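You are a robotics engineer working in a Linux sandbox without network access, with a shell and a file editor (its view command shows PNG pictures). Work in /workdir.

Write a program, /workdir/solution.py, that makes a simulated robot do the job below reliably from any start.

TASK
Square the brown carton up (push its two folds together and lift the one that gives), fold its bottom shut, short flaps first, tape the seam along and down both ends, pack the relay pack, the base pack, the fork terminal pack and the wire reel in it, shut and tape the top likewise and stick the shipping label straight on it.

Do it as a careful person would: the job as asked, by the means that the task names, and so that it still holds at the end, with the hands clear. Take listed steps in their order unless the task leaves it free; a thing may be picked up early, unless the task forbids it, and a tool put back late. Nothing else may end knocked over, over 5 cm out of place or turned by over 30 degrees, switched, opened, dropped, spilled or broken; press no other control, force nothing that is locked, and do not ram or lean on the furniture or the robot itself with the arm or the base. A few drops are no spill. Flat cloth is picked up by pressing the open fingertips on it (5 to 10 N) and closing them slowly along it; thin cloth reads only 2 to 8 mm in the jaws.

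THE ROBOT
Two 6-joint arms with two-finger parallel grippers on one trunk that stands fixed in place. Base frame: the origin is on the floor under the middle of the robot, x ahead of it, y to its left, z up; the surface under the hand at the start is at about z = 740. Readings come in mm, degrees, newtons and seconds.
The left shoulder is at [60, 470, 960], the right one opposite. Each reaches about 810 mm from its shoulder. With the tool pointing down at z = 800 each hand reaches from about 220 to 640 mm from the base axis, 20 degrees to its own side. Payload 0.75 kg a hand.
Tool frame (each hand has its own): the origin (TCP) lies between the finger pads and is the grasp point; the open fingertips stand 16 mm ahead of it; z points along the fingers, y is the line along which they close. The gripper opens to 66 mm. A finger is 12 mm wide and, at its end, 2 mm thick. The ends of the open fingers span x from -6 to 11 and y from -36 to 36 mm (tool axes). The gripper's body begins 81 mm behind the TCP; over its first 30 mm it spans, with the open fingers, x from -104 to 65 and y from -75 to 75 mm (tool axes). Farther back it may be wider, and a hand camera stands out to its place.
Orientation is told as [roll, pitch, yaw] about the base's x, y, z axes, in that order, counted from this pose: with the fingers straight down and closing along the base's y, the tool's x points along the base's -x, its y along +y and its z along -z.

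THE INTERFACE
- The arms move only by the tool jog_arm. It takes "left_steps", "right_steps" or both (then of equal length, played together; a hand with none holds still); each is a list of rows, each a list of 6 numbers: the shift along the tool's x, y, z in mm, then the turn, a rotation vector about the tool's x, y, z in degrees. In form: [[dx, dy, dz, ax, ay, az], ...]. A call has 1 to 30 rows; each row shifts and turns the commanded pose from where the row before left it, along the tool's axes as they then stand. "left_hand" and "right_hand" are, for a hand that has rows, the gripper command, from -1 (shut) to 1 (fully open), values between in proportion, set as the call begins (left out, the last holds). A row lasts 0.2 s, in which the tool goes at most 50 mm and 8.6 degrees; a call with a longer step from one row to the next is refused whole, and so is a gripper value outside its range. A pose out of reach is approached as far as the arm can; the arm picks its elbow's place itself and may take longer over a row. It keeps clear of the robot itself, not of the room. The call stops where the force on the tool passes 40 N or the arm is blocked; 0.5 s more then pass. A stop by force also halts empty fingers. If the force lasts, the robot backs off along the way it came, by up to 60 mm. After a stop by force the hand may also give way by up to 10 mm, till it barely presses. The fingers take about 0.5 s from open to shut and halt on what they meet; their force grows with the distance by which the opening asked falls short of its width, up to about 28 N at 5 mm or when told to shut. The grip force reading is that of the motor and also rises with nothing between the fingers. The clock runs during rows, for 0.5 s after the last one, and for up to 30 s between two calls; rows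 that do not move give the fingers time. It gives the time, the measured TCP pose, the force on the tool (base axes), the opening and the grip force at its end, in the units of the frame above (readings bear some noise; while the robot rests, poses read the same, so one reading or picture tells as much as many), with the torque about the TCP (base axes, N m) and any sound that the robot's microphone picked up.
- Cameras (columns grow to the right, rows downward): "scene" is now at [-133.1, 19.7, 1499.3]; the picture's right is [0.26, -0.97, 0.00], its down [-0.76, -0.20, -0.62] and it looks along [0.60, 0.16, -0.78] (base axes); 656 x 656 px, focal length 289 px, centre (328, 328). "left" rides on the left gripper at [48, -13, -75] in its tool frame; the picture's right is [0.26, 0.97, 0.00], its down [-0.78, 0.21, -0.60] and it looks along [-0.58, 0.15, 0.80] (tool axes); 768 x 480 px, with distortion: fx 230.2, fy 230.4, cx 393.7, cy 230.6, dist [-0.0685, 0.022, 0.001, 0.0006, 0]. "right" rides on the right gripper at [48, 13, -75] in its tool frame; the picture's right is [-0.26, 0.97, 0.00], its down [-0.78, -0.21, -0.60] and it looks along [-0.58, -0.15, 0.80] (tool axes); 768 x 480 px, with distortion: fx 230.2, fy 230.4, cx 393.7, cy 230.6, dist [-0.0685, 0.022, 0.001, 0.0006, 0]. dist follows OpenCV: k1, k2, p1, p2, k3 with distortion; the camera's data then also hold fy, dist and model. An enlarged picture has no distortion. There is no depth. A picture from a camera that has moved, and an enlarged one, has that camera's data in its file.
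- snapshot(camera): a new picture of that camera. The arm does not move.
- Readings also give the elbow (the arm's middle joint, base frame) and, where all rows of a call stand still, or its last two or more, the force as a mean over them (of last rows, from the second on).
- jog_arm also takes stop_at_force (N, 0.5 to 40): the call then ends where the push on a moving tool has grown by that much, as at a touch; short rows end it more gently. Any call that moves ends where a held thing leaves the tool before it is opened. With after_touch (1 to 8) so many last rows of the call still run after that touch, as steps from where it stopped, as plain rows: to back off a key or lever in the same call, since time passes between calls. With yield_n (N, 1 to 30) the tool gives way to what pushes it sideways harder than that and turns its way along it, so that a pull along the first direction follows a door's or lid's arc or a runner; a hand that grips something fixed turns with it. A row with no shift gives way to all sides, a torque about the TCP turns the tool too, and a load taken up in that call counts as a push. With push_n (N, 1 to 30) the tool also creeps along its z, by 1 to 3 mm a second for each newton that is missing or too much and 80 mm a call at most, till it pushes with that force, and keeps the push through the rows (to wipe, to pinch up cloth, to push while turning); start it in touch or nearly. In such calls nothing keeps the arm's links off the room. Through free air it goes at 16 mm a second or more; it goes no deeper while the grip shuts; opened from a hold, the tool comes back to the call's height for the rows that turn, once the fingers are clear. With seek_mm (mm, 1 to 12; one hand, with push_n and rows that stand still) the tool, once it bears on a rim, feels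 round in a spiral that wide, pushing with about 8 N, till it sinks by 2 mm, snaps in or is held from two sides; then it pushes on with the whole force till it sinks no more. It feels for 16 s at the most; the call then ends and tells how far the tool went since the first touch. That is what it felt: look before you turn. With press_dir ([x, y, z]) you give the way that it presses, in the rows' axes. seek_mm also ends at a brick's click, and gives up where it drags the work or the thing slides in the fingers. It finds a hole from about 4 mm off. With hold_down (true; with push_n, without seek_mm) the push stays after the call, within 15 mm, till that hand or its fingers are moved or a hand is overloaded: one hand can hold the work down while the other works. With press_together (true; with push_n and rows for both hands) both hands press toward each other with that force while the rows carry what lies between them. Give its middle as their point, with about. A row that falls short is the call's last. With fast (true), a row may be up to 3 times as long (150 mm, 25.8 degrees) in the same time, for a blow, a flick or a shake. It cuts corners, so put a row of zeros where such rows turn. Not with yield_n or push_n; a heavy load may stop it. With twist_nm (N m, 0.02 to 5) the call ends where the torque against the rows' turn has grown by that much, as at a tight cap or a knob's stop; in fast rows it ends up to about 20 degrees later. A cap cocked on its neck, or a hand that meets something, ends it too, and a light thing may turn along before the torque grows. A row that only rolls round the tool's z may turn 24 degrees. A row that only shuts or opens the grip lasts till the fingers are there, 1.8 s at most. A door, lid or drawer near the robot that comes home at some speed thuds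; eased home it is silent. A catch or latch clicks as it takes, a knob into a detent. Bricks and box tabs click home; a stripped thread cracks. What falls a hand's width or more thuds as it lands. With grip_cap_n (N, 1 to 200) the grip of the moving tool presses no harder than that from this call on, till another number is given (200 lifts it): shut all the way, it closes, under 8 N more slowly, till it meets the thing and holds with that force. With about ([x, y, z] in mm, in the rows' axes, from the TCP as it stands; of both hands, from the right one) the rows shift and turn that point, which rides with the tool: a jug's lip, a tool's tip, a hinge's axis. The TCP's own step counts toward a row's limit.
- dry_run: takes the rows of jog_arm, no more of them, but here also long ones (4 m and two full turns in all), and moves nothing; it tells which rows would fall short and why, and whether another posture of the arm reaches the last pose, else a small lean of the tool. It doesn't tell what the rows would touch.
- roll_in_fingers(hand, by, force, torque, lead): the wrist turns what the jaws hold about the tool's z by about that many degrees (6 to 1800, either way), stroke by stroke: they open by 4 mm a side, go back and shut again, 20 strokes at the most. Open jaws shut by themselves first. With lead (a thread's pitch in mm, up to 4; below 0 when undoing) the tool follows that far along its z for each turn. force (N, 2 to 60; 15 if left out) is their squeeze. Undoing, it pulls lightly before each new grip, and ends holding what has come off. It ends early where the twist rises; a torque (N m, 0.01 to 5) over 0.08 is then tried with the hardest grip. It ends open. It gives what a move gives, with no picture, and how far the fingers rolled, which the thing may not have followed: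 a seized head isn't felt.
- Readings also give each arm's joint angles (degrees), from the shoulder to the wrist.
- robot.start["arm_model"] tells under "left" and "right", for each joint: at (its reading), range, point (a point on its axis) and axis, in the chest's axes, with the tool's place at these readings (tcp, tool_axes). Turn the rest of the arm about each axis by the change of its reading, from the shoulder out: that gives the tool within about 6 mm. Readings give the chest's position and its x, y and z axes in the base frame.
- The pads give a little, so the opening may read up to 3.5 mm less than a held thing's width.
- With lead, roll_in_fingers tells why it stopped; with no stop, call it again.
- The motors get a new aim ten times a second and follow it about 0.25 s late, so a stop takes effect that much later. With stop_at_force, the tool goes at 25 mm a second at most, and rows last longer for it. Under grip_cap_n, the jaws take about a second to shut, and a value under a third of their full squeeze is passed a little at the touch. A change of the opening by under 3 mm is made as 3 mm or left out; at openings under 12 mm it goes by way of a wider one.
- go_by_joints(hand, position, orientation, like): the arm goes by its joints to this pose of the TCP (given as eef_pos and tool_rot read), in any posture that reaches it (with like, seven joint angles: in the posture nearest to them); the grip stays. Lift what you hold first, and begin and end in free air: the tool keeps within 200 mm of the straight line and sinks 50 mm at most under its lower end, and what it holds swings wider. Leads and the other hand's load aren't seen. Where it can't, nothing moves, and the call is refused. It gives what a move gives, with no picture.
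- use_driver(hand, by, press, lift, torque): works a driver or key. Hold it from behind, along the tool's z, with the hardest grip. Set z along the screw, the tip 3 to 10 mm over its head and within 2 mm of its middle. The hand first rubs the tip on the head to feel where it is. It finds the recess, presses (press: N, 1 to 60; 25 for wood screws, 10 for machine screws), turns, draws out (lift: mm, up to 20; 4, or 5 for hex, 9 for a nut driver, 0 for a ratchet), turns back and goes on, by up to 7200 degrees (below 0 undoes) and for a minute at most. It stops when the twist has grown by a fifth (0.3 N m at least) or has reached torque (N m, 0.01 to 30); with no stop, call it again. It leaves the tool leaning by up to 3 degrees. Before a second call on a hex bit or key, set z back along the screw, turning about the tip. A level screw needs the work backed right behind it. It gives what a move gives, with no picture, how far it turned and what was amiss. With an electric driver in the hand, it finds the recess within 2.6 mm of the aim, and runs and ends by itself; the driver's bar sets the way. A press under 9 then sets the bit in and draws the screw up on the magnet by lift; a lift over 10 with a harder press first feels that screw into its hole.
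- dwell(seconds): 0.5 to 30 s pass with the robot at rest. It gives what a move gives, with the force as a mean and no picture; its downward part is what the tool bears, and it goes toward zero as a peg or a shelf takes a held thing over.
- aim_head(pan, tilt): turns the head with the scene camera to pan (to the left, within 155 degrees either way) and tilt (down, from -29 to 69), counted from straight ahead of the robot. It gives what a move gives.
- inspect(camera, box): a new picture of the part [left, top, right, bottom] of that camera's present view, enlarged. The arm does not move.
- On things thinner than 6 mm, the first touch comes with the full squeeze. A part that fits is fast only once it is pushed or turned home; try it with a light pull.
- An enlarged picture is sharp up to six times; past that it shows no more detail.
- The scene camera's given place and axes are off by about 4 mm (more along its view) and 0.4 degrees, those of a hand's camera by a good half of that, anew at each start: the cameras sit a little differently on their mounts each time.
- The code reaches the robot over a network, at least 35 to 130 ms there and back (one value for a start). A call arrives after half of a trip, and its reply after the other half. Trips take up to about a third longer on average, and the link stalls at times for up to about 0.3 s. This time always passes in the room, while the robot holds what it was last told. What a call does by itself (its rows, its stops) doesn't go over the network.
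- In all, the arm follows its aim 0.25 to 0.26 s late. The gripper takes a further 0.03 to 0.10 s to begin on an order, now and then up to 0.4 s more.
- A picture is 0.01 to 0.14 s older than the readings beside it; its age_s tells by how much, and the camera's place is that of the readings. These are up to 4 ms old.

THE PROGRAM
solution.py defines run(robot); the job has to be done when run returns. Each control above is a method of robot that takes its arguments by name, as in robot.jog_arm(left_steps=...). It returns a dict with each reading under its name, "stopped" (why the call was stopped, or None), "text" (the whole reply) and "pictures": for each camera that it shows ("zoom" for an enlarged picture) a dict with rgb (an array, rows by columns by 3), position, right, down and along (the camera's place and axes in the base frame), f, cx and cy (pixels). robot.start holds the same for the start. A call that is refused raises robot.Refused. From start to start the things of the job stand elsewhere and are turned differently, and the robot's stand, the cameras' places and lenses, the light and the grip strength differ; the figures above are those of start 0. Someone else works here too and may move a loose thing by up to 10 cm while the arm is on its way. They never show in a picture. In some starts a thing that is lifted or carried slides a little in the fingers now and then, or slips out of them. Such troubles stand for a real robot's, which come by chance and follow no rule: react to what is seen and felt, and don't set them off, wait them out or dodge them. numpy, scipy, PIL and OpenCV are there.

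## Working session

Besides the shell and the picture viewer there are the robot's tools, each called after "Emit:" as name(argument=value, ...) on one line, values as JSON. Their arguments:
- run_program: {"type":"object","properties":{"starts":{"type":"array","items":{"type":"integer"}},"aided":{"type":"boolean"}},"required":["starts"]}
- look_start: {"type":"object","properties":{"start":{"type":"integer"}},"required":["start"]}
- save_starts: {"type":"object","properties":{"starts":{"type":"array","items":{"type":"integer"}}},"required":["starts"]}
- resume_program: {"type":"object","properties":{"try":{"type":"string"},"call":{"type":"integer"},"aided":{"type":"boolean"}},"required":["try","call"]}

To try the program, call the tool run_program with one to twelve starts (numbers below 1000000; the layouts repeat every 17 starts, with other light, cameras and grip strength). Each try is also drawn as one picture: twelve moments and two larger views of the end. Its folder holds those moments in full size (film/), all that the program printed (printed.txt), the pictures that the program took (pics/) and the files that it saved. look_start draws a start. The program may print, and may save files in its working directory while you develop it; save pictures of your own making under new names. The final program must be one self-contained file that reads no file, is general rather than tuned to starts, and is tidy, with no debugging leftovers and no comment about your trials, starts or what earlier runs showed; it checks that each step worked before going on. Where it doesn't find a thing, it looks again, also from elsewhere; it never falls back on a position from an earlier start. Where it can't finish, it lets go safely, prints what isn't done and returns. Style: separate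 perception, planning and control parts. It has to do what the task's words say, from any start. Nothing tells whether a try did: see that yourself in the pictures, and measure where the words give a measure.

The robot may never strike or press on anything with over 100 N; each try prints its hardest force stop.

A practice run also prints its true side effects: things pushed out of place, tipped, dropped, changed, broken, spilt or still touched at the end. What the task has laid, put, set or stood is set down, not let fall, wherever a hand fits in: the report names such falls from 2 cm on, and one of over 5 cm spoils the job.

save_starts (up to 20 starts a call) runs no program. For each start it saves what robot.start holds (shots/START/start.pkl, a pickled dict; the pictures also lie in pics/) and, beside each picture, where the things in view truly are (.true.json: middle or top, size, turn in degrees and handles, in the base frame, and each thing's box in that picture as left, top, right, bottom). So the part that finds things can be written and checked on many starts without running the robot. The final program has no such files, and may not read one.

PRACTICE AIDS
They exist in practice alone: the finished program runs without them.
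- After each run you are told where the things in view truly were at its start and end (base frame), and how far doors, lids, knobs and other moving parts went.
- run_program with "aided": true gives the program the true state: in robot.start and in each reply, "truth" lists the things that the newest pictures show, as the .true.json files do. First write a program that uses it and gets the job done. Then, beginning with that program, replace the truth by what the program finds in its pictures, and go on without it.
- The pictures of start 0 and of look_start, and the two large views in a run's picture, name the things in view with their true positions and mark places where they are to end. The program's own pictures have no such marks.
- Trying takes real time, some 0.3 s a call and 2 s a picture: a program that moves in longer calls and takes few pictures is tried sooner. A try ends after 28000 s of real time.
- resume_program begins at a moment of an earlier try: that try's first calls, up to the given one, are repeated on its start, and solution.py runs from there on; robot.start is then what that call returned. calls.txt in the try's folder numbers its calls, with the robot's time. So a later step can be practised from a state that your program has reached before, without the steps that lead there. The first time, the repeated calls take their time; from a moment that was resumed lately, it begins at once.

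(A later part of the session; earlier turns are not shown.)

```bash
cd /workdir; sed -n 1,700p solution.py
```

```text
"""Squares up a flat carton, shuts and tapes its bottom, packs it, shuts and tapes its top and labels it.

Lengths are in mm, angles in degrees, forces in N. Poses are 4 x 4 matrices in the base frame;
the pose of a hand is that of the point between its fingertips, with the tool's axes.
"""
import contextlib
import functools
import itertools
import math
import re
from collections import namedtuple

import cv2
import numpy as np
from scipy.spatial.transform import Rotation

# ----------------------------------------------------------------------------------------------
# Geometry
# ----------------------------------------------------------------------------------------------

X, Y, Z = np.eye(3)


def sin(angle):
    return math.sin(math.radians(angle))


def cos(angle):
    return math.cos(math.radians(angle))


def bearing(y, x):
    return math.degrees(math.atan2(y, x))


def wrap(angle, period=360):
    return (angle + period / 2) % period - period / 2


def length(vector):
    return float(np.linalg.norm(vector))


def unit(vector):
    return np.asarray(vector, float) / length(vector)


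def shift(x=0, y=0, z=0):
    return np.array([[1, 0, 0, x], [0, 1, 0, y], [0, 0, 1, z], [0, 0, 0, 1]], float)


def rx(angle):
    c, s = cos(angle), sin(angle)
    return np.array([[1, 0, 0, 0], [0, c, -s, 0], [0, s, c, 0], [0, 0, 0, 1]])


def ry(angle):
    c, s = cos(angle), sin(angle)
    return np.array([[c, 0, s, 0], [0, 1, 0, 0], [-s, 0, c, 0], [0, 0, 0, 1]])


def rz(angle):
    c, s = cos(angle), sin(angle)
    return np.array([[c, -s, 0, 0], [s, c, 0, 0], [0, 0, 1, 0], [0, 0, 0, 1]])


def make_pose(position, axes):
    pose = shift(*position)
    pose[:3, :3] = axes
    return pose


def from_step(step):
    """The pose that a shift and a rotation vector stand for."""
    return make_pose(step[:3], cv2.Rodrigues(np.radians(np.asarray(step[3:], float)))[0])


def step_between(start, end):
    """The shift and rotation vector, in the axes of one pose, that lead to another."""
    change = inverse(start) @ end
    return np.r_[change[:3, 3], Rotation.from_matrix(change[:3, :3]).as_rotvec(degrees=True)]


def inverse(pose):
    return make_pose(-pose[:3, :3].T @ pose[:3, 3], pose[:3, :3].T)


def blend(start, end, share):
    return start @ from_step(step_between(start, end) * share)


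def place(pose, points):
    return np.asarray(points, float) @ pose[:3, :3].T + pose[:3, 3]


def yaw_of(pose):
    return bearing(pose[1, 0], pose[0, 0])


def is_near(pose, other, distance, angle):
    step = step_between(pose, other)
    return length(step[:3]) < distance and length(step[3:]) < angle


def pointing(position, along, camera_side):
    """A hand pose whose fingers point along one direction, with its camera toward another."""
    z = unit(along)
    x = unit(np.asarray(camera_side, float) - z * np.dot(camera_side, z))
    return make_pose(position, np.column_stack([x, np.cross(z, x), z]))


def block(xs, ys, zs):
    return np.array(list(itertools.product(xs, ys, zs)), float)


def drum(x, y, radius, zs, sides=24):
    turns = np.arange(sides) * 360 / sides
    return np.array([(x + radius * cos(a), y + radius * sin(a), z) for z in zs for a in turns])


def shape_of(*bodies):
    """Stacks convex bodies, each given by its corners, into one array."""
    most = max(len(body) for body in bodies)
    return np.array([np.resize(body, (most, 3)) for body in bodies])


# ----------------------------------------------------------------------------------------------
# Arm kinematics
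# ----------------------------------------------------------------------------------------------

SIDE = {"left": 1, "right": -1}
SHOULDER = {hand: np.array([60.0, 470 * side, 960]) for hand, side in SIDE.items()}
JOINT_SIGN = {"left": np.array([-1, 1, 1, -1, 1, -1]), "right": np.ones(6)}
JOINT_LOW = np.array([-175, -104, 2, -175, -105, -175])
JOINT_HIGH = np.array([175, 70, 178, 175, 126, 175])
ELBOW_OFFSET, UPPER_ARM, FOREARM, HAND_LENGTH = 59.55, 300, 300, 215.8
TIPS_FROM_TCP = shift(z=16)
REACH = 588
LINK_WEIGHT = 7.8


def other_hand(hand):
    return "right" if hand == "left" else "left"


def joint_frames(hand, joints):
    q = joints * JOINT_SIGN[hand]
    links = [shift(*SHOULDER[hand]) @ rz(q[0]), ry(q[1]), shift(ELBOW_OFFSET, 0, UPPER_ARM) @ ry(q[2]),
             shift(z=FOREARM) @ rz(q[3]), ry(q[4]), shift(z=HAND_LENGTH) @ rz(q[5])]
    return list(itertools.accumulate(links, np.matmul))


def hand_pose(hand, joints):
    return joint_frames(hand, joints)[-1]


def joint_axes(hand, frames):
    return np.array([frame[:3, axis] for frame, axis in zip(frames, (2, 1, 1, 2, 1, 2))]) * JOINT_SIGN[hand][:, None]


def lever_arms(hand, joints, point):
    """For each joint, the motion of a point of the hand in m per radian."""
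    frames = joint_frames(hand, joints)
    point = place(frames[-1], point)
    return np.cross(joint_axes(hand, frames), [point - frame[:3, 3] for frame in frames]) / 1000


def weight_torques(hand, joints):
    """The torque in N m that the arm's own weight puts on each joint."""
    frames = joint_frames(hand, joints)
    centres = np.array([place(frames[link], (0, 0, along)) for link, along in ((1, 210), (2, 180), (5, -126))])
    levers = [(centres[first:] - frame[:3, 3]).sum(0) for frame, first in zip(frames, (0, 0, 1, 2, 2, 2))]
    return -LINK_WEIGHT * np.cross(joint_axes(hand, frames), levers)[:, 2] / 1000


def wrist_from_shoulder(hand, pose):
    return pose[:3, 3] - HAND_LENGTH * pose[:3, 2] - SHOULDER[hand]


def spare_reach(hand, pose):
    return REACH - length(wrist_from_shoulder(hand, pose))


def within_reach(hand, pose):
    """The pose, leaned about its fingertips toward the shoulder as far as is needed to reach it."""
    if spare_reach(hand, pose) >= 0:
        return pose
    tips = pose[:3, 3] - SHOULDER[hand]
    allowed = (tips @ tips + HAND_LENGTH ** 2 - REACH ** 2) / (2 * HAND_LENGTH * length(tips))
    if allowed > 1:
        raise Setback(f"a place is beyond the reach of the {hand} hand")
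    local = pose[:3, :3].T @ unit(tips)
    lean = math.degrees(math.acos(local[2]) - math.acos(allowed))
    return pose @ from_step(np.r_[0, 0, 0, unit(np.cross(Z, local)) * lean])


def postures(hand, pose):
    """The two sets of joint angles that reach a pose, with the wrist bent either way."""
    pose = within_reach(hand, pose)
    wrist = wrist_from_shoulder(hand, pose)
    upper, kink = math.hypot(ELBOW_OFFSET, UPPER_ARM), bearing(ELBOW_OFFSET, UPPER_ARM)
    bend = math.degrees(math.acos((wrist @ wrist - upper ** 2 - FOREARM ** 2) / (2 * upper * FOREARM)))
    waist = bearing(wrist[1], wrist[0])
    shoulder = (bearing(length(wrist[:2]), wrist[2]) - kink
                - bearing(FOREARM * sin(bend), upper + FOREARM * cos(bend)))
    rest = (rz(waist) @ ry(shoulder + bend + kink)).T @ pose
    pitch = math.degrees(math.acos(min(1, max(-1, rest[2, 2]))))
    return [JOINT_SIGN[hand] * (waist, shoulder, bend + kink, bearing(s * rest[1, 2], s * rest[0, 2]),
                                s * pitch, bearing(s * rest[2, 1], -s * rest[2, 0])) for s in (1, -1)]


def nearest_posture(hand, pose, joints):
    changes = [wrap(posture - joints) for posture in postures(hand, pose)]
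    return joints + min(changes, key=length)


def joint_margin(joints):
    """How far the joints are from their ends; a degree of the shoulder counts threefold, as it moves the hand most."""
    return np.min(np.minimum(joints - JOINT_LOW, JOINT_HIGH - joints) * (1, 3, 1, 1, 1, 1))


class Setback(Exception):
    """A step did not go as planned."""


class OutOfReach(Setback):
    """An arm could not take up a pose."""


# ----------------------------------------------------------------------------------------------
# What the things look like
# ----------------------------------------------------------------------------------------------

TABLE = 740
HALF_LENGTH, HALF_WIDTH, HALF_HEIGHT, FLAP, CARD = 110, 75, 50.7, 75, 3
SHORT_HINGE_DROP = 3.5
CREASE_SECONDS, CREASE_FORCE, CREASE_SHARE = 18, 3, 0.6
WALL_OVERBEND, FLAP_SPREAD = 137, -75
CREASED = 90 * CREASE_SHARE
OPEN, SHUT = (0, 0, 0, 0), (90, 90, 90, 90)


def on_table(x, y, yaw, height=0):
    return shift(x, y, TABLE + height) @ rz(yaw)


def spot_of(pose):
    return np.array([*pose[:2, 3], yaw_of(pose)])


def carton_shape(corner=90, upper=OPEN, lower=OPEN):
    """Walls and flaps about the carton's middle. Flap angles, inward, are for the +x, +y, -x and -y sides."""
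    across = HALF_WIDTH * np.array([cos(corner), sin(corner), 0])
    bodies = []
    for index in range(4):
        is_long = index % 2
        half = HALF_LENGTH if is_long else HALF_WIDTH
        wall = rz(180 * (index // 2)) @ (shift(*across) @ rz(90) if is_long
                                         else shift(HALF_LENGTH) @ rz(corner - 90)) @ shift(CARD / 2)
        faces = (-CARD / 2, CARD / 2)
        hinge = HALF_HEIGHT - (0 if is_long else SHORT_HINGE_DROP)
        flap = block(faces, (2.3 - half, half - 2.3), (0, FLAP + 0.5))
        bodies.append(place(wall, block(faces, (-half - 1, half + 1), (-hinge, hinge))))
        bodies.append(place(wall @ shift(z=hinge) @ ry(-upper[index]), flap))
        bodies.append(place(wall @ rx(180) @ shift(z=hinge) @ ry(-lower[index]), flap))
    return np.array(bodies)


class Carton(namedtuple("Carton", "pose is_upright flaps")):
    """A squared carton that stands on its open top flaps, or upright on its bottom; `flaps` are the upper ones."""

    @property
    def middle(self):
        return self.pose @ shift(z=HALF_HEIGHT + (CARD / 2 if self.is_upright else FLAP + 0.5))

    @property
    def rim(self):
        """The frame at the height of the long flaps' hinges."""
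        return self.middle @ shift(z=HALF_HEIGHT)

    @property
    def short_flaps(self):
        return self.flaps[::2]

    @property
    def long_flaps(self):
        return self.flaps[1::2]

    def with_short_flaps(self, far, near):
        return self._replace(flaps=(far, self.flaps[1], near, self.flaps[3]))

    def with_long_flaps(self, left, right):
        return self._replace(flaps=(self.flaps[0], left, self.flaps[2], right))

    def local(self, pose):
        return place(inverse(self.pose), pose[:3, 3])

    def holds(self, pose):
        return bool((np.abs(self.local(pose)[:2]) < (HALF_LENGTH, HALF_WIDTH)).all())

    def bodies(self, corner=90):
        cards = place(self.middle, carton_shape(corner, self.flaps, SHUT if self.is_upright else OPEN))
        inside = box_shape(2 * HALF_LENGTH - 10, 2 * HALF_WIDTH, self.local(self.rim)[2] - 10)
        return np.vstack([cards, place(self.pose, inside)])


def sleeve_middle(rise):
    """The middle of a lying carton, from the middle of its lowest wall; its z points to the bottom flaps."""
    return make_pose((0, -HALF_WIDTH * cos(rise), CARD + HALF_WIDTH * sin(rise)), np.column_stack([-Y, Z, -X]))


def sleeve_shape(rise):
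    """The carton lying on a long wall, with its short walls risen from the flat by an angle."""
    return place(sleeve_middle(rise), carton_shape(rise))


MAY_HIDE_CARD = ("dark", "blue", "green", "red")
FLAT_RISE = 2
FLAT_CARTON = sleeve_shape(FLAT_RISE)

Item = namedtuple("Item", "colour size is_round")
ITEMS = {"relay pack": Item("blue", (90, 50, 38), False),
         "base pack": Item("green", (82, 52, 34), False),
         "fork terminal pack": Item("red", (66, 46, 30), False),
         "wire reel": Item("yellow", (56, 56, 36), True)}


def box_shape(long, wide, high):
    return shape_of(block((-long / 2, long / 2), (-wide / 2, wide / 2), (0, high)))


REEL_DISC = shape_of(drum(0, 0, 19.2, (36,)))
LABEL_LENGTH, LABEL_WIDTH, FEEDER_HEIGHT = 114, 76, 75
LABEL = box_shape(LABEL_LENGTH, LABEL_WIDTH, 0.2)
FED_LABEL = LABEL + FEEDER_HEIGHT * Z
FEEDER = box_shape(118, 120, FEEDER_HEIGHT) + 26 * X

GUN_HEIGHT = 29
GUN_HANDLE = np.vstack([block((-154.5, -26), (-23, -8), (-13, 13)), block((-151, -29), (-26.5, -4.5), (-13, 13)),
                        block((-151, -29), (-23, -8), (-17, 17))])
GUN = shape_of(GUN_HANDLE, drum(34, 10.5, 52.2, (-25, 25), 32))
ROLLER, ROLLER_RADIUS = np.array([141.5, -50.5, 0]), 12
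GUN_WITH_TAPE = shape_of(*GUN, np.vstack([drum(*ROLLER[:2], ROLLER_RADIUS, (-24, 24), 12),
                                          block((75,), (35,), (-24, 24))]))

HAND_BODY = np.vstack([block((-6, 11), (-36, 36), (0,)), block((-25, 25), (-75, 75), (-97, -127)),
                       block((-104,), (-22, 22), (-106, -151)), block((65,), (-20, 20), (-97,)),
                       block((-35, 35), (-35, 35), (-250,))])


# ----------------------------------------------------------------------------------------------
# Perception: pictures, colours and outlines
# ----------------------------------------------------------------------------------------------

Layer = namedtuple("Layer", "evidence polygons")
Outline = namedtuple("Outline", "body first second share normals")
Fit = namedtuple("Fit", "values seen agreement")
HIDDEN = 0.15


def ramp(values, zero, one):
    return np.clip((values - zero) / (one - zero), 0, 1)


def camera_pose(picture):
    left, _, right = np.linalg.svd(np.column_stack([picture["right"], picture["down"], picture["along"]]))
    return make_pose(picture["position"], left @ right)


def sample(image, pixels, outside=0):
    return cv2.remap(image, np.float32(pixels), None, cv2.INTER_LINEAR, borderValue=outside)


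class View:
    """A picture with its camera's pose. `cast` holds the colours in which that camera shows the grey table."""

    def __init__(self, picture, camera, cast=None):
        self.camera = camera
        self.focal = picture["f"]
        self.centre = np.array([picture["cx"], picture["cy"]]) - 0.5
        self.rgb = np.asarray(picture["rgb"])
        self.cast = cast

    def table_colours(self):
        """The table in shade and in full light, brought to one brightness. Sunlight is warmer than shade."""
        grid = block(range(300, 600, 10), range(-600, 260, 10), (TABLE,))
        colours = sample(cv2.blur(np.float32(self.rgb), (5, 5)), self.pixels(grid)[None])[0]
        paleness = colours.min(1)
        lit = np.median(colours[paleness >= np.percentile(paleness[paleness > 0], 70)], axis=0)
        bare = colours[paleness > 0.65 * lit.min()]
        warmth = bare[:, 0] / bare[:, 2]
        cool = bare[warmth <= np.median(warmth)]
        return np.array([np.median(cool / cool[:, 1:2], axis=0) * lit[1], lit])

    def pixels(self, points, camera=None):
        local = place(inverse(self.camera if camera is None else camera), points)
        return local[..., :2] / np.maximum(local[..., 2:], 5) * self.focal + self.centre

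    def rays(self, pixels):
        slants = (np.asarray(pixels, float) - self.centre) / self.focal
        return np.concatenate([slants, np.ones_like(slants[..., :1])], -1) @ self.camera[:3, :3].T

    def points(self, pixels, height):
        """Where the rays through pixels meet a level plane."""
        rays = self.rays(pixels)
        return self.camera[:3, 3] + rays * (height - self.camera[2, 3]) / rays[..., 2:]
< truncated lines 407-420 >
...ramp(warm - cold + sheen, 0.2, 0.36) * ramp(warm, 0.02, 0.08) * ramp(warm, 0.6, 0.5)
                     * ramp(cold, -0.05, -0.11) * ramp(cold, -1.0, -0.8) * ramp(light, 1.5, 1.3)),
            "red": ramp(warm + 0.6 * cold, 0.22, 0.42) * ramp(warm, 0.2, 0.4),
            "orange": ramp(warm - cold, 0.6, 0.8) * ramp(warm, 0.25, 0.32),
            "yellow": ramp(cold, -0.5, -0.9) * ramp(warm, 0.42, 0.34) * ramp(warm, -0.1, 0) * ramp(light, 0.17, 0.25),
            "green": ramp(warm, -0.12, -0.3) * ramp(cold, 0, -0.12),
            "blue": ramp(cold - warm, 0.3, 0.55) * ramp(cold, 0.1, 0.2),
            "white": ramp(light, 0.55, 0.85) * ramp(vivid, 0.34, 0.2),
            "dark": ramp(light, 0.5, 0.36) * ramp(vivid, 0.7, 0.5),
            "slate": ramp(light, 0.68, 0.55) * ramp(cold - warm, -0.02, 0.05) * ramp(vivid, 0.5, 0.35),
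            "grey": ramp(light, 0.4, 0.5) * ramp(light, 1.45, 1.3) * ramp(vivid, 0.18, 0.12),
        }

    def evidence(self, *wanted, hiding=("dark",)):
        """1 where a pixel has a wanted colour, about 0 where it has one that may hide them, else -1."""
        shown = np.maximum.reduce([self.colours[name] for name in wanted])
        hidden = np.maximum.reduce([shown * 0] + [self.colours[name] for name in hiding])
        return shown + (1 - shown) * ((1 + HIDDEN) * hidden - 1)


def card_evidence(view, near_edge):
    """The floor before the table is as brown as card, so it tells nothing."""
    evidence = view.evidence("card", "orange", hiding=MAY_HIDE_CARD)
    rays = view.rays(np.indices(evidence.shape[::-1]).T)
    is_floor = rays @ np.cross(Y, (near_edge, 0, TABLE) - view.camera[:3, 3]) > 0
    return np.where(is_floor, np.float32(HIDDEN), evidence)


def silhouette(polygons, size):
    mask = np.zeros(size, np.float32)
    for corners in np.clip(polygons, -20000, 20000):
        cv2.fillConvexPoly(mask, cv2.convexHull(np.int32(corners * 16)), 1, shift=4)
    return mask


def outline_points(outline, polygons):
    first, second = polygons[outline.body, outline.first], polygons[outline.body, outline.second]
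    return first + (second - first) * outline.share[:, None]


def trace(polygons, size, spacing=6):
    """Points along the joint outline of projected convex bodies, as places on their edges."""
    rows = []
    for body, corners in enumerate(polygons):
        hull = cv2.convexHull(np.float32(corners), returnPoints=False).ravel()
        for first, second in zip(hull, np.roll(hull, -1)):
            edge = corners[second] - corners[first]
            count = min(150, int(length(edge) / spacing + 0.6))
            rows += [(body, first, second, (k + 0.5) / count, *(edge[::-1] * (1, -1) / length(edge)))
                     for k in range(count)]
    rows = np.reshape(rows or [(0, 0, 0, 0, 1, 0)], (-1, 6))
    outline = Outline(*rows[:, :3].T.astype(int), rows[:, 3], rows[:, 4:])
    beyond = outline_points(outline, polygons) + outline.normals * np.reshape((2.5, 7), (2, 1, 1))
    free = sample(silhouette(polygons, size), beyond, outside=1).max(0) < 0.5
    return Outline(*(part[free] for part in outline))


def profiles(evidence, outline, points, reach):
    """The evidence along each normal of an outline, from inside to outside."""
    if not len(points):
        return np.zeros((0, 2 * reach + 1))
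    return sample(evidence, points[:, None] + outline.normals[:, None] * np.arange(-reach, reach + 1)[:, None])


def find_edges(evidence, outline, points, reach):
    """How far out from each outline point the thing's edge is seen, and whether it is seen at all."""
    wide = 8
    sums = np.pad(np.cumsum(profiles(evidence, outline, points, reach + wide), 1), ((0, 0), (1, 0)))
    middle = np.arange(wide, sums.shape[1] - wide)
    steps = [(2 * sums[:, middle] - sums[:, middle - width] - sums[:, middle + width]) / width for width in (wide, 3)]
    offsets = middle - reach - wide - 0.5
    score = steps[0] + steps[1] - 0.5 * np.abs(offsets) / (reach + 5)
    rows, best = np.arange(len(points)), np.clip(score.argmax(1), 1, len(middle) - 2)
    before, peak, after = (score[rows, best + k] for k in (-1, 0, 1))
    fraction = np.clip((after - before) / np.maximum(4 * peak - 2 * before - 2 * after, 1e-3), -0.5, 0.5)
    return offsets[best] + fraction, steps[0][rows, best] > 1.35


def judge(layers, values):
    """The share of the outlines that the pictures confirm, of all and of those that they show."""
    confirmed = refuted = total = 0
    for evidence, polygons in layers:
        outline = trace(polygons(values), evidence.shape)
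        across = profiles(evidence, outline, outline_points(outline, polygons(values)), 6)
        inner, outer = across[:, :3].mean(1), across[:, -3:].mean(1)
        confirmed += np.sum((inner > 0.4) & (outer < -0.4))
        refuted += np.sum((inner < -0.4) | (outer > 0.5))
        total += len(inner)
    return Fit(values, confirmed / max(total, 1), confirmed / max(confirmed + refuted, 1))


def fit_outlines(layers, guess, spread, reaches=(40, 25, 15, 8, 5, 5), noise=4.0):
    """Adjusts values, each held near its guess by its spread, until the outlines lie on the edges seen."""
    guess, spread = np.asarray(guess, float), np.asarray(spread, float)
    scaled = np.zeros(len(guess))
    for reach in reaches:
        values = guess + scaled * spread
        slopes, gaps = [], []
        for evidence, polygons in layers:
            outline = trace(polygons(values), evidence.shape)
            points = outline_points(outline, polygons(values))
            offsets, seen = find_edges(evidence, outline, points, reach)
            moves = [outline_points(outline, polygons(values + nudge)) - points for nudge in np.diag(spread / 100)]
            slopes.append((np.array(moves) * outline.normals).sum(2).T[seen] * 100)
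            gaps.append(offsets[seen])
        slopes, gaps = np.vstack(slopes), np.concatenate(gaps)
        change = np.zeros(len(guess))
        for tolerance in reach / np.array([1, 2, 3, 4, 4]):
            weights = 1 / (1 + ((gaps - slopes @ change) / tolerance) ** 2) / noise ** 2
            change = np.linalg.solve(slopes.T * weights @ slopes + np.eye(len(guess)),
                                     slopes.T * weights @ gaps - scaled)
        scaled += change
    return judge(layers, guess + scaled * spread)


def slide_to_match(view, evidence, shape, spot, within):
    """Slides a shape over the table to where it covers the most evidence; gives that amount and the place."""
    scale = 4
    small = cv2.resize(evidence, None, fx=1 / scale, fy=1 / scale, interpolation=cv2.INTER_AREA)
    spot = np.array(spot, float)
    for reach in (within, within / 4 + 10, 8):
        bodies = place(on_table(*spot), shape)
        middle = bodies.mean((0, 1))
        margin = math.ceil(reach * view.focal / length(middle - view.camera[:3, 3]) / scale)
        mask = silhouette((view.pixels(bodies) + 0.5) / scale - 0.5, small.shape)
        _, score, _, best = cv2.minMaxLoc(cv2.matchTemplate(np.pad(small, margin), mask, cv2.TM_CCORR))
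        spot[:2] += (view.points(view.pixels(middle) + (np.array(best) - margin) * scale, middle[2]) - middle)[:2]
    return score, spot


def best_match(view, evidence, shape, spots, within):
    return max((slide_to_match(view, evidence, shape, spot, within) for spot in spots), key=lambda match: match[0])[1]


def fit_on_table(view, evidence, shape, spot):
    layer = Layer(evidence, lambda values: view.pixels(place(on_table(*values), shape)))
    return fit_outlines([layer], spot, (30, 30, 30))


def calibrate(scene, spot, sightings, mounts, near_edge):
    """The errors of the joints' readings and of the cameras' mounts, from many views of the flat carton."""
    def corrected(values):
        parts = dict(zip(("scene", "left", "right"), np.reshape(values[3:21], (3, 6))))
        return ({name: mounts[name] @ from_step(step) for name, step in parts.items()},
                dict(zip(SIDE, np.reshape(values[21:], (2, 6)))))

    def polygons(view, name, joints, values):
        true_mounts, offsets = corrected(values)
        carrier = hand_pose(name, joints + offsets[name]) if name in SIDE else np.eye(4)
        return view.pixels(place(on_table(*values[:3]), FLAT_CARTON), carrier @ true_mounts[name])

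    layers = [Layer(card_evidence(view, near_edge + 8), functools.partial(polygons, view, name, joints))
              for name, joints, view in [("scene", None, scene), *sightings]]
    spread = np.repeat((20, 4, 0.4, 1.8, 0.25, 1.8, 0.25, 0.8, 2.5, 0.8, 2.5), 3)
    fit = fit_outlines(layers, np.r_[spot, np.zeros(30)], spread, reaches=(90, 60, 40, 25, 15, 8, 5, 5))
    return fit, *corrected(fit.values)


# ----------------------------------------------------------------------------------------------
# Perception: the things of the job
# ----------------------------------------------------------------------------------------------

Thing = namedtuple("Thing", "pose size")
Sleeve = namedtuple("Sleeve", "pose rise")
Bench = namedtuple("Bench", "near far left")
WIDE_REACHES = (50, 30, 20, 12, 8, 5)


def require(fit, what, seen=0.45, agreement=0.8):
    if fit.seen < seen or fit.agreement < agreement:
        raise Setback(f"the {what} is not seen as expected")
    return fit.values


def blobs(mask, least_area):
    contours, _ = cv2.findContours(np.uint8(mask), cv2.RETR_EXTERNAL, cv2.CHAIN_APPROX_SIMPLE)
    return [hull for hull in map(cv2.convexHull, contours) if cv2.contourArea(hull) >= least_area]


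def filled(evidence):
    """Counts what a coloured rim encloses, such as a printed label, as part of the thing."""
    mask = np.zeros(evidence.shape, np.uint8)
    for hull in blobs(evidence > 0.5, 20):
        cv2.fillConvexPoly(mask, hull, 1)
    return np.where(cv2.erode(mask, np.ones((3, 3))) > 0, np.float32(1), evidence)


def without(view, evidence, bodies):
    """The evidence with what belongs to other known bodies struck out."""
    mask = cv2.dilate(silhouette(view.pixels(bodies), evidence.shape), np.ones((9, 9)))
    return np.minimum(evidence, 1 - mask)


def find_bench(view, known):
    """The table's near and left edges, and the foot of the leaflet, which stands below its brown drawings."""
    xs, ys = np.arange(180, 420, 2), np.arange(-500, 600, 2)
    grey = sample(view.colours["grey"], view.pixels(block(xs, ys, (TABLE,))).reshape(len(xs), -1, 2))
    near = np.argmin(np.cumsum(grey[:, ys < 200].mean(1) - 0.42)[xs < 320])
    strip = grey[near + 3:near + 22, ys >= 0].mean(0)
    drawings = without(view, view.evidence("card", "orange"), known) > 0.5
    feet = [view.points(hull[:, 0], TABLE + 22) for hull in blobs(drawings, 100)]
    feet = [foot[:, 0].min() for foot in feet if foot[:, 0].min() > xs[near] + 340 and abs(foot[:, 1].mean()) < 480]
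    return Bench(xs[near], min(feet, default=xs[near] + 390), 2 * np.argmax(np.cumsum(strip - 0.6)))


def spot_item(view, item, known):
    """The rough place of an item in a view of the whole table."""
    evidence = without(view, filled(view.evidence(item.colour, hiding=())), known)
    shape = shape_of(drum(0, 0, item.size[1] / 2, (6, item.size[2])))
    score, spot = slide_to_match(view, np.maximum(evidence, -0.1), shape, (430, 50, 0), 420)
    if score < 3:
        raise Setback(f"nothing {item.colour} is in view")
    return on_table(*spot)


def items_before(view, item, rough):
    """The pixels of other items that lie no farther from the camera than this one."""
    mask, middle = np.zeros(view.rgb.shape[:2], np.uint8), place(rough, item.size[2] / 2 * Z)
    for colour in (other.colour for other in ITEMS.values() if other != item):
        for hull in blobs(view.colours[colour] > 0.5, 20):
            other = view.points(hull[:, 0], middle[2]).mean(0)
            if length(other - view.camera[:3, 3]) < length(middle - view.camera[:3, 3]) + 15:
                cv2.fillConvexPoly(mask, hull, 1)
    return mask > 0


def fit_item(view, item, rough, carton=None):
    """An item's place in a close view, with its size as it lies. Other items or a carton's near end may hide some."""
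    floor = rough[2, 3] - TABLE
    evidence = view.evidence(item.colour, hiding=() if item.is_round or carton else ("dark",))
    shown = ~items_before(view, item, rough)
    if carton:
        shown &= silhouette(view.pixels(carton.bodies()[6:8]), evidence.shape) == 0
    if item.is_round:
        ringed = evidence - cv2.blur(evidence, (45, 45)) + 2 * cv2.blur(view.colours["dark"], (45, 45)) * (evidence > 0)
        spot = best_match(view, evidence + ringed, REEL_DISC + floor * Z, [(*rough[:2, 3], 0)], 30)
        x, y, _ = require(fit_on_table(view, evidence * shown, REEL_DISC + floor * Z, spot), "reel", 0.45, 0.6)
        return Thing(on_table(x, y, 0, floor), item.size)
    evidence, fits = filled(evidence) * shown, {}
    spots = [spot_of(rough) + (0, 0, turn) for turn in ([0] if carton else range(0, 180, 15))]
    for size in (item.size, *(tuple(np.take(item.size, order)) for order in ((0, 2, 1), (1, 2, 0)))):
        shape = box_shape(*size) + floor * Z
        fits[size] = fit_on_table(view, evidence, shape, best_match(view, evidence, shape, spots, 40))
    size = max(fits, key=lambda size: fits[size].agreement + (0.3 if carton else 0.1) * (size == item.size))
    return Thing(on_table(*require(fits[size], f"{item.colour} pack", 0.2, 0.7), floor), size)


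def is_same_place(item, pose, other, slack):
    turn = 0 if item.is_round else wrap(yaw_of(pose) - yaw_of(other), 180)
    return length(pose[:3, 3] - other[:3, 3]) < slack and abs(turn) < slack + 2


def colour_share(view, colour, points):
    return float(sample(view.colours[colour], view.pixels(points)[None]).mean())


def share_in_carton(view, item, carton):
    """How much of the carton's mouth shows an item's colour."""
    mouth = place(carton.rim, block(range(-60, HALF_LENGTH, 2), range(4 - HALF_WIDTH, HALF_WIDTH - 4, 2), (0,)))
    return colour_share(view, item.colour, mouth)


def spot_feeder(view):
    behind_base = silhouette(view.pixels(shape_of(block((330, 900), (-900, 700), (TABLE,)))), view.rgb.shape[:2])
    return on_table(*best_match(view, view.colours["slate"] * behind_base - 0.25, FEEDER, [(560, 80, 0)], 220))


def label_evidence(view):
    return cv2.morphologyEx(view.evidence("white", hiding=()), cv2.MORPH_CLOSE, np.ones((7, 7)))


def fit_fed_label(view, rough):
    """The label on its feeder; its x points from the overhanging end to the other."""
    spots = [(*rough[:2, 3], yaw) for yaw in range(-40, 41, 10)]
    feeder = best_match(view, view.colours["slate"] - 0.25, FEEDER, spots, 50)
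    return on_table(*require(fit_on_table(view, label_evidence(view), FED_LABEL, feeder), "label", agreement=0.7))


def spot_gun(view):
    spots = [(480, -550, yaw) for yaw in range(-180, 180, 15)]
    return on_table(*best_match(view, view.evidence("red", "orange"), GUN + GUN_HEIGHT * Z, spots, 300), GUN_HEIGHT)
```

```bash
cd /workdir; sed -n 700,1180p solution.py
```

```text
    return on_table(*best_match(view, view.evidence("red", "orange"), GUN + GUN_HEIGHT * Z, spots, 300), GUN_HEIGHT)


def fit_lying_gun(view, rough):
    evidence, shape = view.evidence("red", "orange"), GUN + GUN_HEIGHT * Z
    spot = best_match(view, evidence, shape, [(*rough[:2, 3], yaw_of(rough) + a) for a in (-12, 0, 12)], 30)
    return on_table(*require(fit_on_table(view, evidence, shape, spot), "tape gun", 0.3, 0.6), GUN_HEIGHT)


def fit_held_gun(view, rough):
    layer = Layer(view.evidence("red", "orange"),
                  lambda values: view.pixels(place(rough @ shift(-50) @ from_step(values) @ shift(50), GUN_WITH_TAPE)))
    fit = fit_outlines([layer], np.zeros(6), (8, 3, 10, 6, 8, 2), (120, 80, *WIDE_REACHES))
    return rough @ shift(-50) @ from_step(require(fit, "tape gun in the hand", 0.35, 0.6)) @ shift(50)


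def spot_sleeve(view, near_edge):
    """The rough place of the lying carton and the rise of its short walls."""
    evidence = np.minimum(view.evidence("card", hiding=()), card_evidence(view, near_edge))
    matches = [(*slide_to_match(view, evidence, sleeve_shape(rise), (400, -120, yaw), 300), rise)
               for rise in (FLAT_RISE, 30, 60, 90) for yaw in range(-60, 61, 12)]
    _, spot, rise = max(matches, key=lambda match: match[0])
    return Sleeve(on_table(*spot), rise)


def fit_sleeve(view, rough, near_edge):
    layer = Layer(card_evidence(view, near_edge),
                  lambda values: view.pixels(place(on_table(*values[:3]), sleeve_shape(values[3]))))
    _, spot = slide_to_match(view, layer.evidence, sleeve_shape(rough.rise), spot_of(rough.pose), 40)
    fit = fit_outlines([layer], (*spot, rough.rise), (30, 30, 20, 1 + abs(rough.rise) / 3), WIDE_REACHES)
    *spot, rise = require(fit, "lying carton", 0.3, 0.7)
    return Sleeve(on_table(*spot), rise)


def has_given(view, sleeve):
    """Whether the lifted fold has opened the carton, rather than tilted it as a whole."""
    tilt = (sleeve.rise - FLAT_RISE) * HALF_WIDTH / (HALF_WIDTH + HALF_LENGTH)
    shapes = sleeve_shape(sleeve.rise), place(shift(y=HALF_LENGTH) @ rx(-tilt) @ shift(y=-HALF_LENGTH), FLAT_CARTON)
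    evidence = view.evidence("card", hiding=MAY_HIDE_CARD)
    opened, tilted = (fit_on_table(view, evidence, shape, spot_of(sleeve.pose)) for shape in shapes)
    return opened.agreement > tilted.agreement


def spot_carton(view, carton, near_edge):
    evidence = np.minimum(view.evidence("card", hiding=()), card_evidence(view, near_edge))
    shape = carton._replace(pose=np.eye(4)).bodies()
    spots = [spot_of(carton.pose) + (0, 0, turn) for turn in range(-48, 49, 12)]
    return carton._replace(pose=on_table(*best_match(view, evidence, shape, spots, 200)))


def fit_carton(view, rough, near_edge):
    """The standing carton's place, and the angles of those flaps that show in its outline."""
    def fitted(values):
        return Carton(on_table(*values[:3]), rough.is_upright, tuple(values[4:]))

    def fit_from(guess):
        _, spot = slide_to_match(view, layer.evidence, guess._replace(pose=np.eye(4)).bodies(), spot_of(guess.pose), 30)
        spread = (20, 20, 15, 3, *(2 if angle > 70 else 15 for angle in guess.flaps))
        return fit_outlines([layer], (*spot, 90, *guess.flaps), spread, WIDE_REACHES)

    layer = Layer(card_evidence(view, near_edge), lambda values: view.pixels(fitted(values).bodies(values[3])))
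    fit = fit_from(rough)
    if fit.agreement < (0.9 if min(rough.long_flaps) > 70 else 0.8):
        others = [fit_from(rough.with_long_flaps(*angles))
                  for angles in ((-40, -40), (0, 0), (0, 54), (54, 0), (54, 54), (90, 90))]
        fit = max([fit, *others], key=lambda other: other.agreement + 0.06 * (other is fit))
    return fitted(require(fit, "carton", 0.25, 0.7))


def tape_gaps(view, carton):
    """The number of places on the seam and the near end that are no yellower than the card beside them."""
    def yellowness(x, ys, z):
        red, _, blue = np.median(sample(view.rgb, view.pixels(place(carton.rim, block((x,), ys, (z,))))[None])[0], 0)
        return math.log((red + 3) / (blue + 3))

    places = [(x, CARD / 2) for x in range(-102, 103, 12)] + [(-HALF_LENGTH - CARD, z) for z in (-12, -24, -36)]
    return sum(yellowness(x, range(-14, 15), z) - yellowness(x, np.r_[-55:-36, 36:55], z) < 0.2 for x, z in places)


def fit_stuck_label(view, carton):
    """The label's pose on the carton's top."""
    top = place(carton.rim, box_shape(2 * HALF_LENGTH, 2 * HALF_WIDTH, CARD / 2))
    evidence = label_evidence(view) * silhouette(view.pixels(top), view.rgb.shape[:2])
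    height = top[..., 2].max() - TABLE
    spot = best_match(view, evidence, LABEL + height * Z, [spot_of(carton.pose)], 60)
    return on_table(*require(fit_on_table(view, evidence, LABEL + height * Z, spot), "stuck label", 0.4, 0.7), height)


# ----------------------------------------------------------------------------------------------
# Planning: motion
# ----------------------------------------------------------------------------------------------

Press = namedtuple("Press", "pose force")


def pose_of(waypoint):
    return waypoint.pose if isinstance(waypoint, Press) else waypoint


def force_of(waypoint):
    return np.asarray(waypoint.force, float) if isinstance(waypoint, Press) else np.zeros(3)


def lowest_point(pose):
    return place(pose, HAND_BODY)[:, 2].min()


def raised(pose, height):
    return shift(z=max(0, height - lowest_point(pose))) @ pose


def corrected(paths, errors):
    """Paths that allow for how much too high each hand was felt to read."""
    return {hand: [Press(shift(z=errors[hand]) @ pose_of(waypoint), force_of(waypoint)) for waypoint in path]
            for hand, path in paths.items()}


def rows_needed(start, end, speed, turn):
    step = step_between(start, end)
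    return max(1, math.ceil(length(step[:3]) / speed), math.ceil(length(step[3:]) / turn))


def padded(paths):
    most = max(map(len, paths.values()))
    return {hand: list(path) + [path[-1]] * (most - len(path)) for hand, path in paths.items()}


def smoothed(tracks):
    """Splits rows in which a joint goes far, eases into the end and drops the starting point."""
    result = {hand: [] for hand in tracks}
    count = max(map(len, tracks.values()))
    for row in range(1, count):
        widest = max(np.abs(track[row][0] - track[row - 1][0]).max() for track in tracks.values())
        shares = np.linspace(0, 1, math.ceil(widest / 12 + 1e-6) + 1)
        if row == count - 1:
            shares = np.insert(shares, -1, 1 - 0.3 * shares[1])
        for hand, track in tracks.items():
            result[hand] += [tuple(before + (after - before) * share
                                   for before, after in zip(track[row - 1], track[row])) for share in shares[1:]]
    return result


def straight_tracks(starts, paths, speed):
    """Joint angles and forces, row by row, that take hands straight from waypoint to waypoint."""
    tracks = {hand: [start] for hand, start in starts.items()}
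    for waypoints in zip(*padded(paths).values()):
        legs = {hand: (hand_pose(hand, tracks[hand][-1][0]), within_reach(hand, pose_of(waypoint)))
                for hand, waypoint in zip(paths, waypoints)}
        forces = {hand: (tracks[hand][-1][1], force_of(waypoint)) for hand, waypoint in zip(paths, waypoints)}
        rows = max(*(rows_needed(*leg, speed, min(7, 2 + speed / 3)) for leg in legs.values()),
                   *(math.ceil(length(after - before) / 3) for before, after in forces.values()))
        for hand, share in itertools.product(paths, np.arange(1, rows + 1) / rows):
            joints = nearest_posture(hand, blend(*legs[hand], share), tracks[hand][-1][0])
            if joint_margin(joints) < min(5, joint_margin(starts[hand][0])):
                raise Setback(f"a joint of the {hand} arm would reach its end")
            tracks[hand].append((joints, forces[hand][0] * (1 - share) + forces[hand][1] * share))
    return smoothed(tracks)


def sweeping_track(hand, start, end, point):
    """The wrist's joints turn evenly, also through the stretched wrist, while a point of the hand goes straight."""
    ends = [place(hand_pose(hand, joints), point) for joints in (start, end)]
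    rows = math.ceil(max(np.abs(end - start).max() / 5, length(ends[1] - ends[0]) / 25)) + 2
    track = []
    for joints, wanted in zip(np.linspace(start, end, rows), np.linspace(*ends, rows)):
        for _ in range(8):
            levers, miss = lever_arms(hand, joints, point)[:3], wanted - place(hand_pose(hand, joints), point)
            joints[:3] += np.degrees(np.linalg.solve(levers @ levers.T + 0.002 * np.eye(3), levers @ miss / 1000))
        track.append((joints, np.zeros(3)))
    return smoothed({hand: track})


def split_long_rows(paths):
    """Divides rows that are longer than the robot allows, for all hands alike."""
    result = {hand: path[:1] for hand, path in paths.items()}
    for row in range(1, max(map(len, paths.values()))):
        parts = max(rows_needed(path[row - 1], path[row], 49, 8.5) for path in paths.values())
        for hand, path in paths.items():
            result[hand] += [blend(path[row - 1], path[row], (part + 1) / parts) for part in range(parts)]
    return result


def path_margin(hand, joints, path):
    """How near the joints come to their ends on a path that is begun in a posture."""
    margin = joint_margin(joints)
    for start, end in itertools.pairwise(map(pose_of, path)):
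        rows = rows_needed(start, end, 30, 10)
        for row in range(rows):
            joints = nearest_posture(hand, blend(start, end, (row + 1) / rows), joints)
            margin = min(margin, joint_margin(joints))
    return margin


def best_posture(hand, path):
    return max(postures(hand, pose_of(path[0])), key=lambda joints: min(15, path_margin(hand, joints, path)))


def route_by_parking(start, end):
    """A route that turns the wrist only in the parked place."""
    route = [start, np.r_[PARKED[:3], start[3:]], np.r_[PARKED[:3], end[3:]], end]
    return [joints for before, joints in itertools.pairwise(route) if length(joints - before) > 0.1]


def route_between(hand, start, end, above):
    """A route in the joints that keeps the hand up."""
    heights = [lowest_point(hand_pose(hand, joints)) for joints in np.linspace(start, end, 16)]
    if min(heights) > min(above, heights[0], heights[-1]) - 10 and start[4] * end[4] > 0 and abs(end - start)[3] < 130:
        return [end]
    return route_by_parking(start, end)


def viewing_postures(hand, mount, target, count):
    """Postures, as unlike each other as may be, in which a hand's camera sees a point past the fingers."""
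    sight = mount[:3, :3] @ (0, -sin(20), cos(20))
    eye = inverse(pointing(mount[:3, 3], sight, X))
    options = []
    for x, y, z, roll in itertools.product((220, 330, 440), (20, 170, 320), (1000, 1130), range(0, 360, 30)):
        position = np.array([x, y * SIDE[hand], z])
        pose = pointing(position, target - position, -X) @ rz(roll) @ eye
        body = place(pose, HAND_BODY)
        if 10 < spare_reach(hand, pose) < 300 and body[:, 2].min() > 900 and body[:, 0].max() < 540:
            options += [joints for joints in postures(hand, pose)
                        if joint_margin(joints) > 15 and abs(joints[4]) > 20 and 290 < length(target - position) < 620]
    chosen = [min(options, key=lambda joints: length(joints - PARKED))]
    weights = np.array([3, 2, 2, 1, 1, 1])
    while len(chosen) < count:
        chosen.append(max(options, key=lambda joints: min(length((joints - other) * weights) for other in chosen)))
    return sorted(chosen, key=lambda joints: (joints[4] < 0, joints[3]))


# ----------------------------------------------------------------------------------------------
# Planning: room on the table
# ----------------------------------------------------------------------------------------------

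def fixtures(bench, label, gun):
    """Boxes around what has to stay where it is."""
    gun = gun @ shift(z=-GUN_HEIGHT)
    return [Thing(label @ shift(26), (118, 120, FEEDER_HEIGHT)),
            Thing(label, (LABEL_LENGTH, LABEL_WIDTH, FEEDER_HEIGHT)),
            Thing(gun @ shift(34, 10), (96, 104, 58)), Thing(gun @ shift(0, -33), (308, 58, 54)),
            Thing(on_table(bench.far + 50, 0, 0), (100, 900, 320)), Thing(on_table(22, 0, 0, 45), (300, 1200, 48))]


def gaps(points, things):
    """The distance from each point to the nearest thing, below 0 inside one."""
    nearest = np.full(np.shape(points)[:-1], 1000.0)
    for pose, size in things:
        beyond = np.abs(place(inverse(pose), points) - size[2] / 2 * Z) - np.divide(size, 2)
        nearest = np.minimum(nearest, np.linalg.norm(np.maximum(beyond, 0), axis=-1) + np.minimum(beyond.max(-1), 0))
    return nearest


def lattice(*spans, spacing=22):
    return block(*(np.linspace(low, high, math.ceil(abs(high - low) / spacing) + 1) for low, high in spans))


FLAT_CLOUD = lattice((-127, 127), (-261, 111), (8, 8), spacing=12)


def box_cloud(size):
    return lattice((-size[0] / 2, size[0] / 2), (-size[1] / 2, size[1] / 2), (0, size[2]))


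@functools.cache
def hand_cloud(opening):
    fingers = [block((-6 - 0.18 * back, 11 + 0.14 * back), (-1, 1), (-back,)) * (1, opening / 2 + 3 + 0.4 * back, 1)
               for back in range(0, 97, 16)]
    return np.vstack([*fingers, lattice((-25, 25), (-75, 75), (-97, -97), spacing=50), HAND_BODY[4:],
                      block((-78, -52, 45), (-22, 22), (-103,))])


def poses_along(path, spacing=25):
    path = list(map(pose_of, path))
    return path[:1] + [blend(start, end, share) for start, end in itertools.pairwise(path)
                       for share in np.linspace(0, 1, rows_needed(start, end, spacing, 15) + 1)[1:]]


def clearance(poses, cloud, things):
    return gaps(np.array([place(pose, cloud) for pose in poses]), things).min()


def item_hold(thing, spin, lean, tilt=0):
    """A hand's pose on an item, in the item's frame: leaned about the line of closing, and tilted across it."""
    height = max(thing.size[2] - 4, 24 + 33 * sin(abs(tilt)) / 2)
    return shift(z=height) @ rz(spin) @ rx(tilt) @ ry(180 + lean) @ TIPS_FROM_TCP


def way_in(pose):
    return [shift(z=15) @ pose @ shift(z=-45), pose @ shift(z=-30), pose]


def item_grasps(hand, thing, obstacles, leans=(0, -15, 15, -30, 30, -45, 45), tilts=(0, -10, 10, -20, 20)):
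    """The ways for a hand to take an item, as (cost, spin, lean, tilt), the best first."""
    spins = range(0, 360, 30 if thing.size[0] == thing.size[1] else 180)
    options = []
    for spin, lean, tilt in itertools.product(spins, leans, tilts):
        pose = thing.pose @ item_hold(thing, spin, lean, tilt)
        if spare_reach(hand, shift(z=10) @ pose) > 0 and max(map(joint_margin, postures(hand, pose))) > 12:
            room = min(clearance(way_in(pose), hand_cloud(66), obstacles), lowest_point(pose) - TABLE + 6)
            options.append((abs(lean) / 15 + abs(tilt) / 5 + max(0, 7 - room), spin, lean, tilt))
    return sorted(option for option in options if option[0] < 14)


def aside_merit(x, inner_edge):
    return np.minimum(inner_edge, 290) - 0.04 * x - 2 * np.maximum(0, x - 590)


def places_aside(thing, bench, obstacles):
    """Free places for an item, with room for the fingers, as (merit, pose), the farthest out of the way first."""
    cloud = np.vstack([box_cloud(thing.size), block((-12, 12), (-44, 44), (25,))])
    grid = block(np.arange(bench.near + 36, 600, 6), np.arange(bench.left - 38, -60, -4), (0,))
    options = []
    for yaw in (0, 90):
        half = np.abs(place(rz(yaw), np.divide(thing.size, 2)))
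        spots = grid[(grid[:, 0] - half[0] > bench.near + 14) & (grid[:, 1] + half[1] < bench.left - 12)]
        spots = spots[gaps(spots[:, None] + place(on_table(0, 0, yaw), cloud), obstacles).min(1) > 12]
        options += [(aside_merit(x, y - half[1]) - yaw / 9 - y / 100, x, y, yaw) for x, y, _ in spots]
    return [(merit, on_table(*spot)) for merit, *spot in sorted(options, reverse=True)]


def carrying_way(thing, goal, obstacles):
    """The lowest way for an item to another place that clears what stands between."""
    for height in (18, 58, 95):
        way = [shift(z=height) @ thing.pose, shift(z=height) @ goal]
        if clearance(poses_along(way), box_cloud(np.add(thing.size, (0, 30, 0))), obstacles) > 12:
            break
    return way + [shift(z=8) @ goal, goal]


def sliding_path(hand, thing, hold, obstacles):
    """An item that is held askew would slip if it were lifted, so it is first slid into easier reach."""
    cloud = box_cloud(np.add(thing.size, (0, 30, 0)))
    room = min(8, clearance([thing.pose], cloud, obstacles) - 1)
    goals = [shift(*offset) @ thing.pose for offset in block(range(-60, 1, 10), range(-60, 61, 10), (0,))]
    goals = [goal for goal in goals if clearance(poses_along([thing.pose, goal]), cloud, obstacles) > room]
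    goal = max(goals, key=lambda goal: spare_reach(hand, goal @ hold))
    return [blend(thing.pose, goal, share) @ hold for share in (0, 0.5, 1)]


def plan_setting_aside(thing, bench, others, fixed):
    """The hand, grasp and way that get an item further out of the carton's way, or None if it is well placed."""
    obstacles = others + fixed
    finger_room = [Thing(other.pose, (20, 76, 30)) for other in others]
    needed = aside_merit(thing.pose[0, 3], place(thing.pose, box_cloud(thing.size))[:, 1].min()) + 16
    places = [(merit, goal @ rz(turn)) for merit, goal in places_aside(thing, bench, obstacles + finger_room)
              if merit > needed for turn in (0, 180)]
    if not places:
        return None
    grasps = sorted((cost + 2.5 * (hand == "right"), hand, *angles)
                    for hand in SIDE for cost, *angles in item_grasps(hand, thing, obstacles)[:6])
    if grasps and abs(grasps[0][-1]) > 10:
        hand, hold = grasps[0][1], item_hold(thing, *grasps[0][2:])
        return hand, thing.pose @ hold, sliding_path(hand, thing, hold, obstacles)
    plans = []
    for cost, hand, spin, lean, tilt in grasps:
        grasp, hold = thing.pose @ item_hold(thing, spin, lean, tilt), item_hold(thing, spin // 180 * 180, lean)
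        held = Thing(thing.pose @ rz(spin % 180), thing.size)
        goals = (option for option in places if hand == grasps[0][1] and spare_reach(hand, option[1] @ hold) > 12)
        for merit, goal in itertools.islice(goals, 4):
            path = [pose @ hold for pose in carrying_way(held, goal, obstacles)]
            if path_margin(hand, best_posture(hand, [grasp, *path]), [grasp, *path]) > 10:
                tight = max(0, 10 - clearance(poses_along(path), hand_cloud(66), fixed))
                turn = length(step_between(grasp, path[-1])[3:])
                plans.append((merit - 5 * cost - tight - turn / 60, hand, grasp, path))
    if not plans and needed < 160:
        raise Setback("no hand can take an item out of the way")
    return max(plans, key=lambda plan: plan[0])[1:] if plans else None


def dragging_way(start, goal, obstacles):
    """The flat carton's way to its place, by the detour that keeps it clearest of other things."""
    def cost(way):
        tightness = [max(0, 20 - clearance([pose], FLAT_CLOUD, obstacles)) for pose in poses_along(way, 10)]
        return np.square(tightness).sum() + len(tightness)

    first, last = (np.r_[pose[:2, 3], yaw_of(pose)] for pose in (start, goal))
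    detours = [first + (last - first) * shares - retreat
               for retreat in ((0, 0, 0), (15, 50, 0)) for shares in block((0.5, 1, 0), (0.5, 0.2, 0.8), (0.5, 1, 0))]
    return min(([start, on_table(*detour), goal] for detour in detours), key=cost)


# ----------------------------------------------------------------------------------------------
# Planning: handling the carton
# ----------------------------------------------------------------------------------------------

ROLLING_HEIGHT, SQUEEZE = 250, 8
HANDS_APART = -10
AJAR = 14


def steps(first, last, most):
    return np.linspace(first, last, max(1, math.ceil(abs(last - first) / most)) + 1)


def from_side(hand, position, slope, camera_side=-Z):
    """A hand that points from its own side toward the other, and down by a slope."""
    return pointing(position, (0, -SIDE[hand] * cos(slope), -sin(slope)), camera_side)


def dragging_touches(flat):
    """The hands on the flat carton, in its frame: both wherever the left one reaches it."""
    left = from_side("left", place(flat, (-30, 70, 9)), 64)
    if spare_reach("left", left) < 10:
        return {"right": from_side("right", (0, -75, 9), 75)}
    return {"right": from_side("right", (0, -190, 10), 75), "left": inverse(flat) @ left}


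def dragging_paths(way):
    """Open fingertips press on the flat carton and pull against the table's friction."""
    paths = {}
    for hand, touch in dragging_touches(way[0]).items():
        path = [way[0] @ shift(z=25) @ touch, Press(way[0] @ touch, -7 * Z)]
        for start, end in itertools.pairwise(pose @ touch for pose in way):
            travel = (end - start)[:3, 3]
            path += [Press(pose, 3.5 * travel / (length(travel) + 2) - 7 * Z) for pose in (start, end)]
        paths[hand] = path + [way[-1] @ shift(z=25) @ touch]
    return paths


def dragging_goal(flat, goal, obstacles):
    """One hand alone cannot steer the carton, so it only brings it to a roomy place within the other's reach."""
    if len(dragging_touches(flat)) == 2:
        return goal
    stops = [shift(*(goal - flat)[:3, 3] * (share, 0.5, 0)) @ flat for share in (0.5, 0.75, 1)]
    return max(stops, key=lambda stop: min(35, clearance([stop], FLAT_CLOUD, obstacles)))


def fold_point(rise, radius):
    """A point on the way of the fold that gives, in the lying carton's frame."""
    return np.array([0, -HALF_LENGTH - radius * cos(rise), CARD + radius * sin(rise)])


def pushing_folds(sleeve, rise, push, out=0, up=0):
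    """Both hands with the narrow sides of their fingers against the folds.

    A flat carton only gives where the push passes from its upper layer to its lower one,
    so the left fingers lean back a little from their fold while the right ones overhang theirs.
    """
    across, slope = sleeve[:3, 1], np.interp(rise, (25, 55), (77, 42))
    poses = {"left": from_side("left", (0, HALF_LENGTH + 7 + out, 9 * cos(slope) + up), slope),
             "right": from_side("right", fold_point(rise, 151) + (0, -7 - out, up - 8), 90, -Y)}
    forces = {"left": -0.8 * push * across - 3 * Z * (not up),
              "right": push * (across * cos(rise / 3) - Z * sin(rise / 3))}
    return {hand: Press(sleeve @ poses[hand], forces[hand]) for hand in SIDE}


def closing_in_paths(sleeve):
    return by_hand([pushing_folds(*sleeve, push, out, up)
                    for push, out, up in ((0, 18, 36), (0, 12, 5), (0, 9, 0), (0, 2, 0), (6, 0, 0))])


def lifting_paths(sleeve, first):
    return by_hand([pushing_folds(sleeve, rise, np.interp(rise, (AJAR, 30, 78), (14, 11, 3)))
                    for rise in steps(first, 78, 10)])


def astride_fold(sleeve, rise, radius=144):
    """The right hand with its fingers on either side of the lifted fold."""
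    return sleeve @ from_side("right", fold_point(rise, radius), max(32, 15 + 0.4 * rise), -X)


def raising_path(sleeve, first, last):
    """Near upright the hand bears down, so that the carton does not slide away."""
    return [Press(astride_fold(sleeve, rise), sleeve[:3, 1] * np.interp(rise, (40, 90), (4, 0))
                  - Z * np.interp(rise, (70, 88, 106, 120, 135), (0, 11, 11, 7, 4))) for rise in steps(first, last, 10)]


def squeezing(frame, half_gap, roll, slope, toe, force):
    """Both hands' open fingertips on opposite walls, rolled about the line between them and toed in on one tip."""
    half_gap += 30 * abs(sin(slope * abs(sin(roll)) - toe))
    return {hand: Press(frame @ shift(y=side * half_gap) @ rx(side * slope) @ ry(roll) @ rz(side * toe)
                        @ from_side(hand, (0, 0, 0), 0), -side * force * frame[:3, 1]) for hand, side in SIDE.items()}


def by_hand(stages):
    return {hand: [stage[hand] for stage in stages] for hand in stages[0]}


def part_of(paths, first, last=None):
    return {hand: path[first:last] for hand, path in paths.items()}
```

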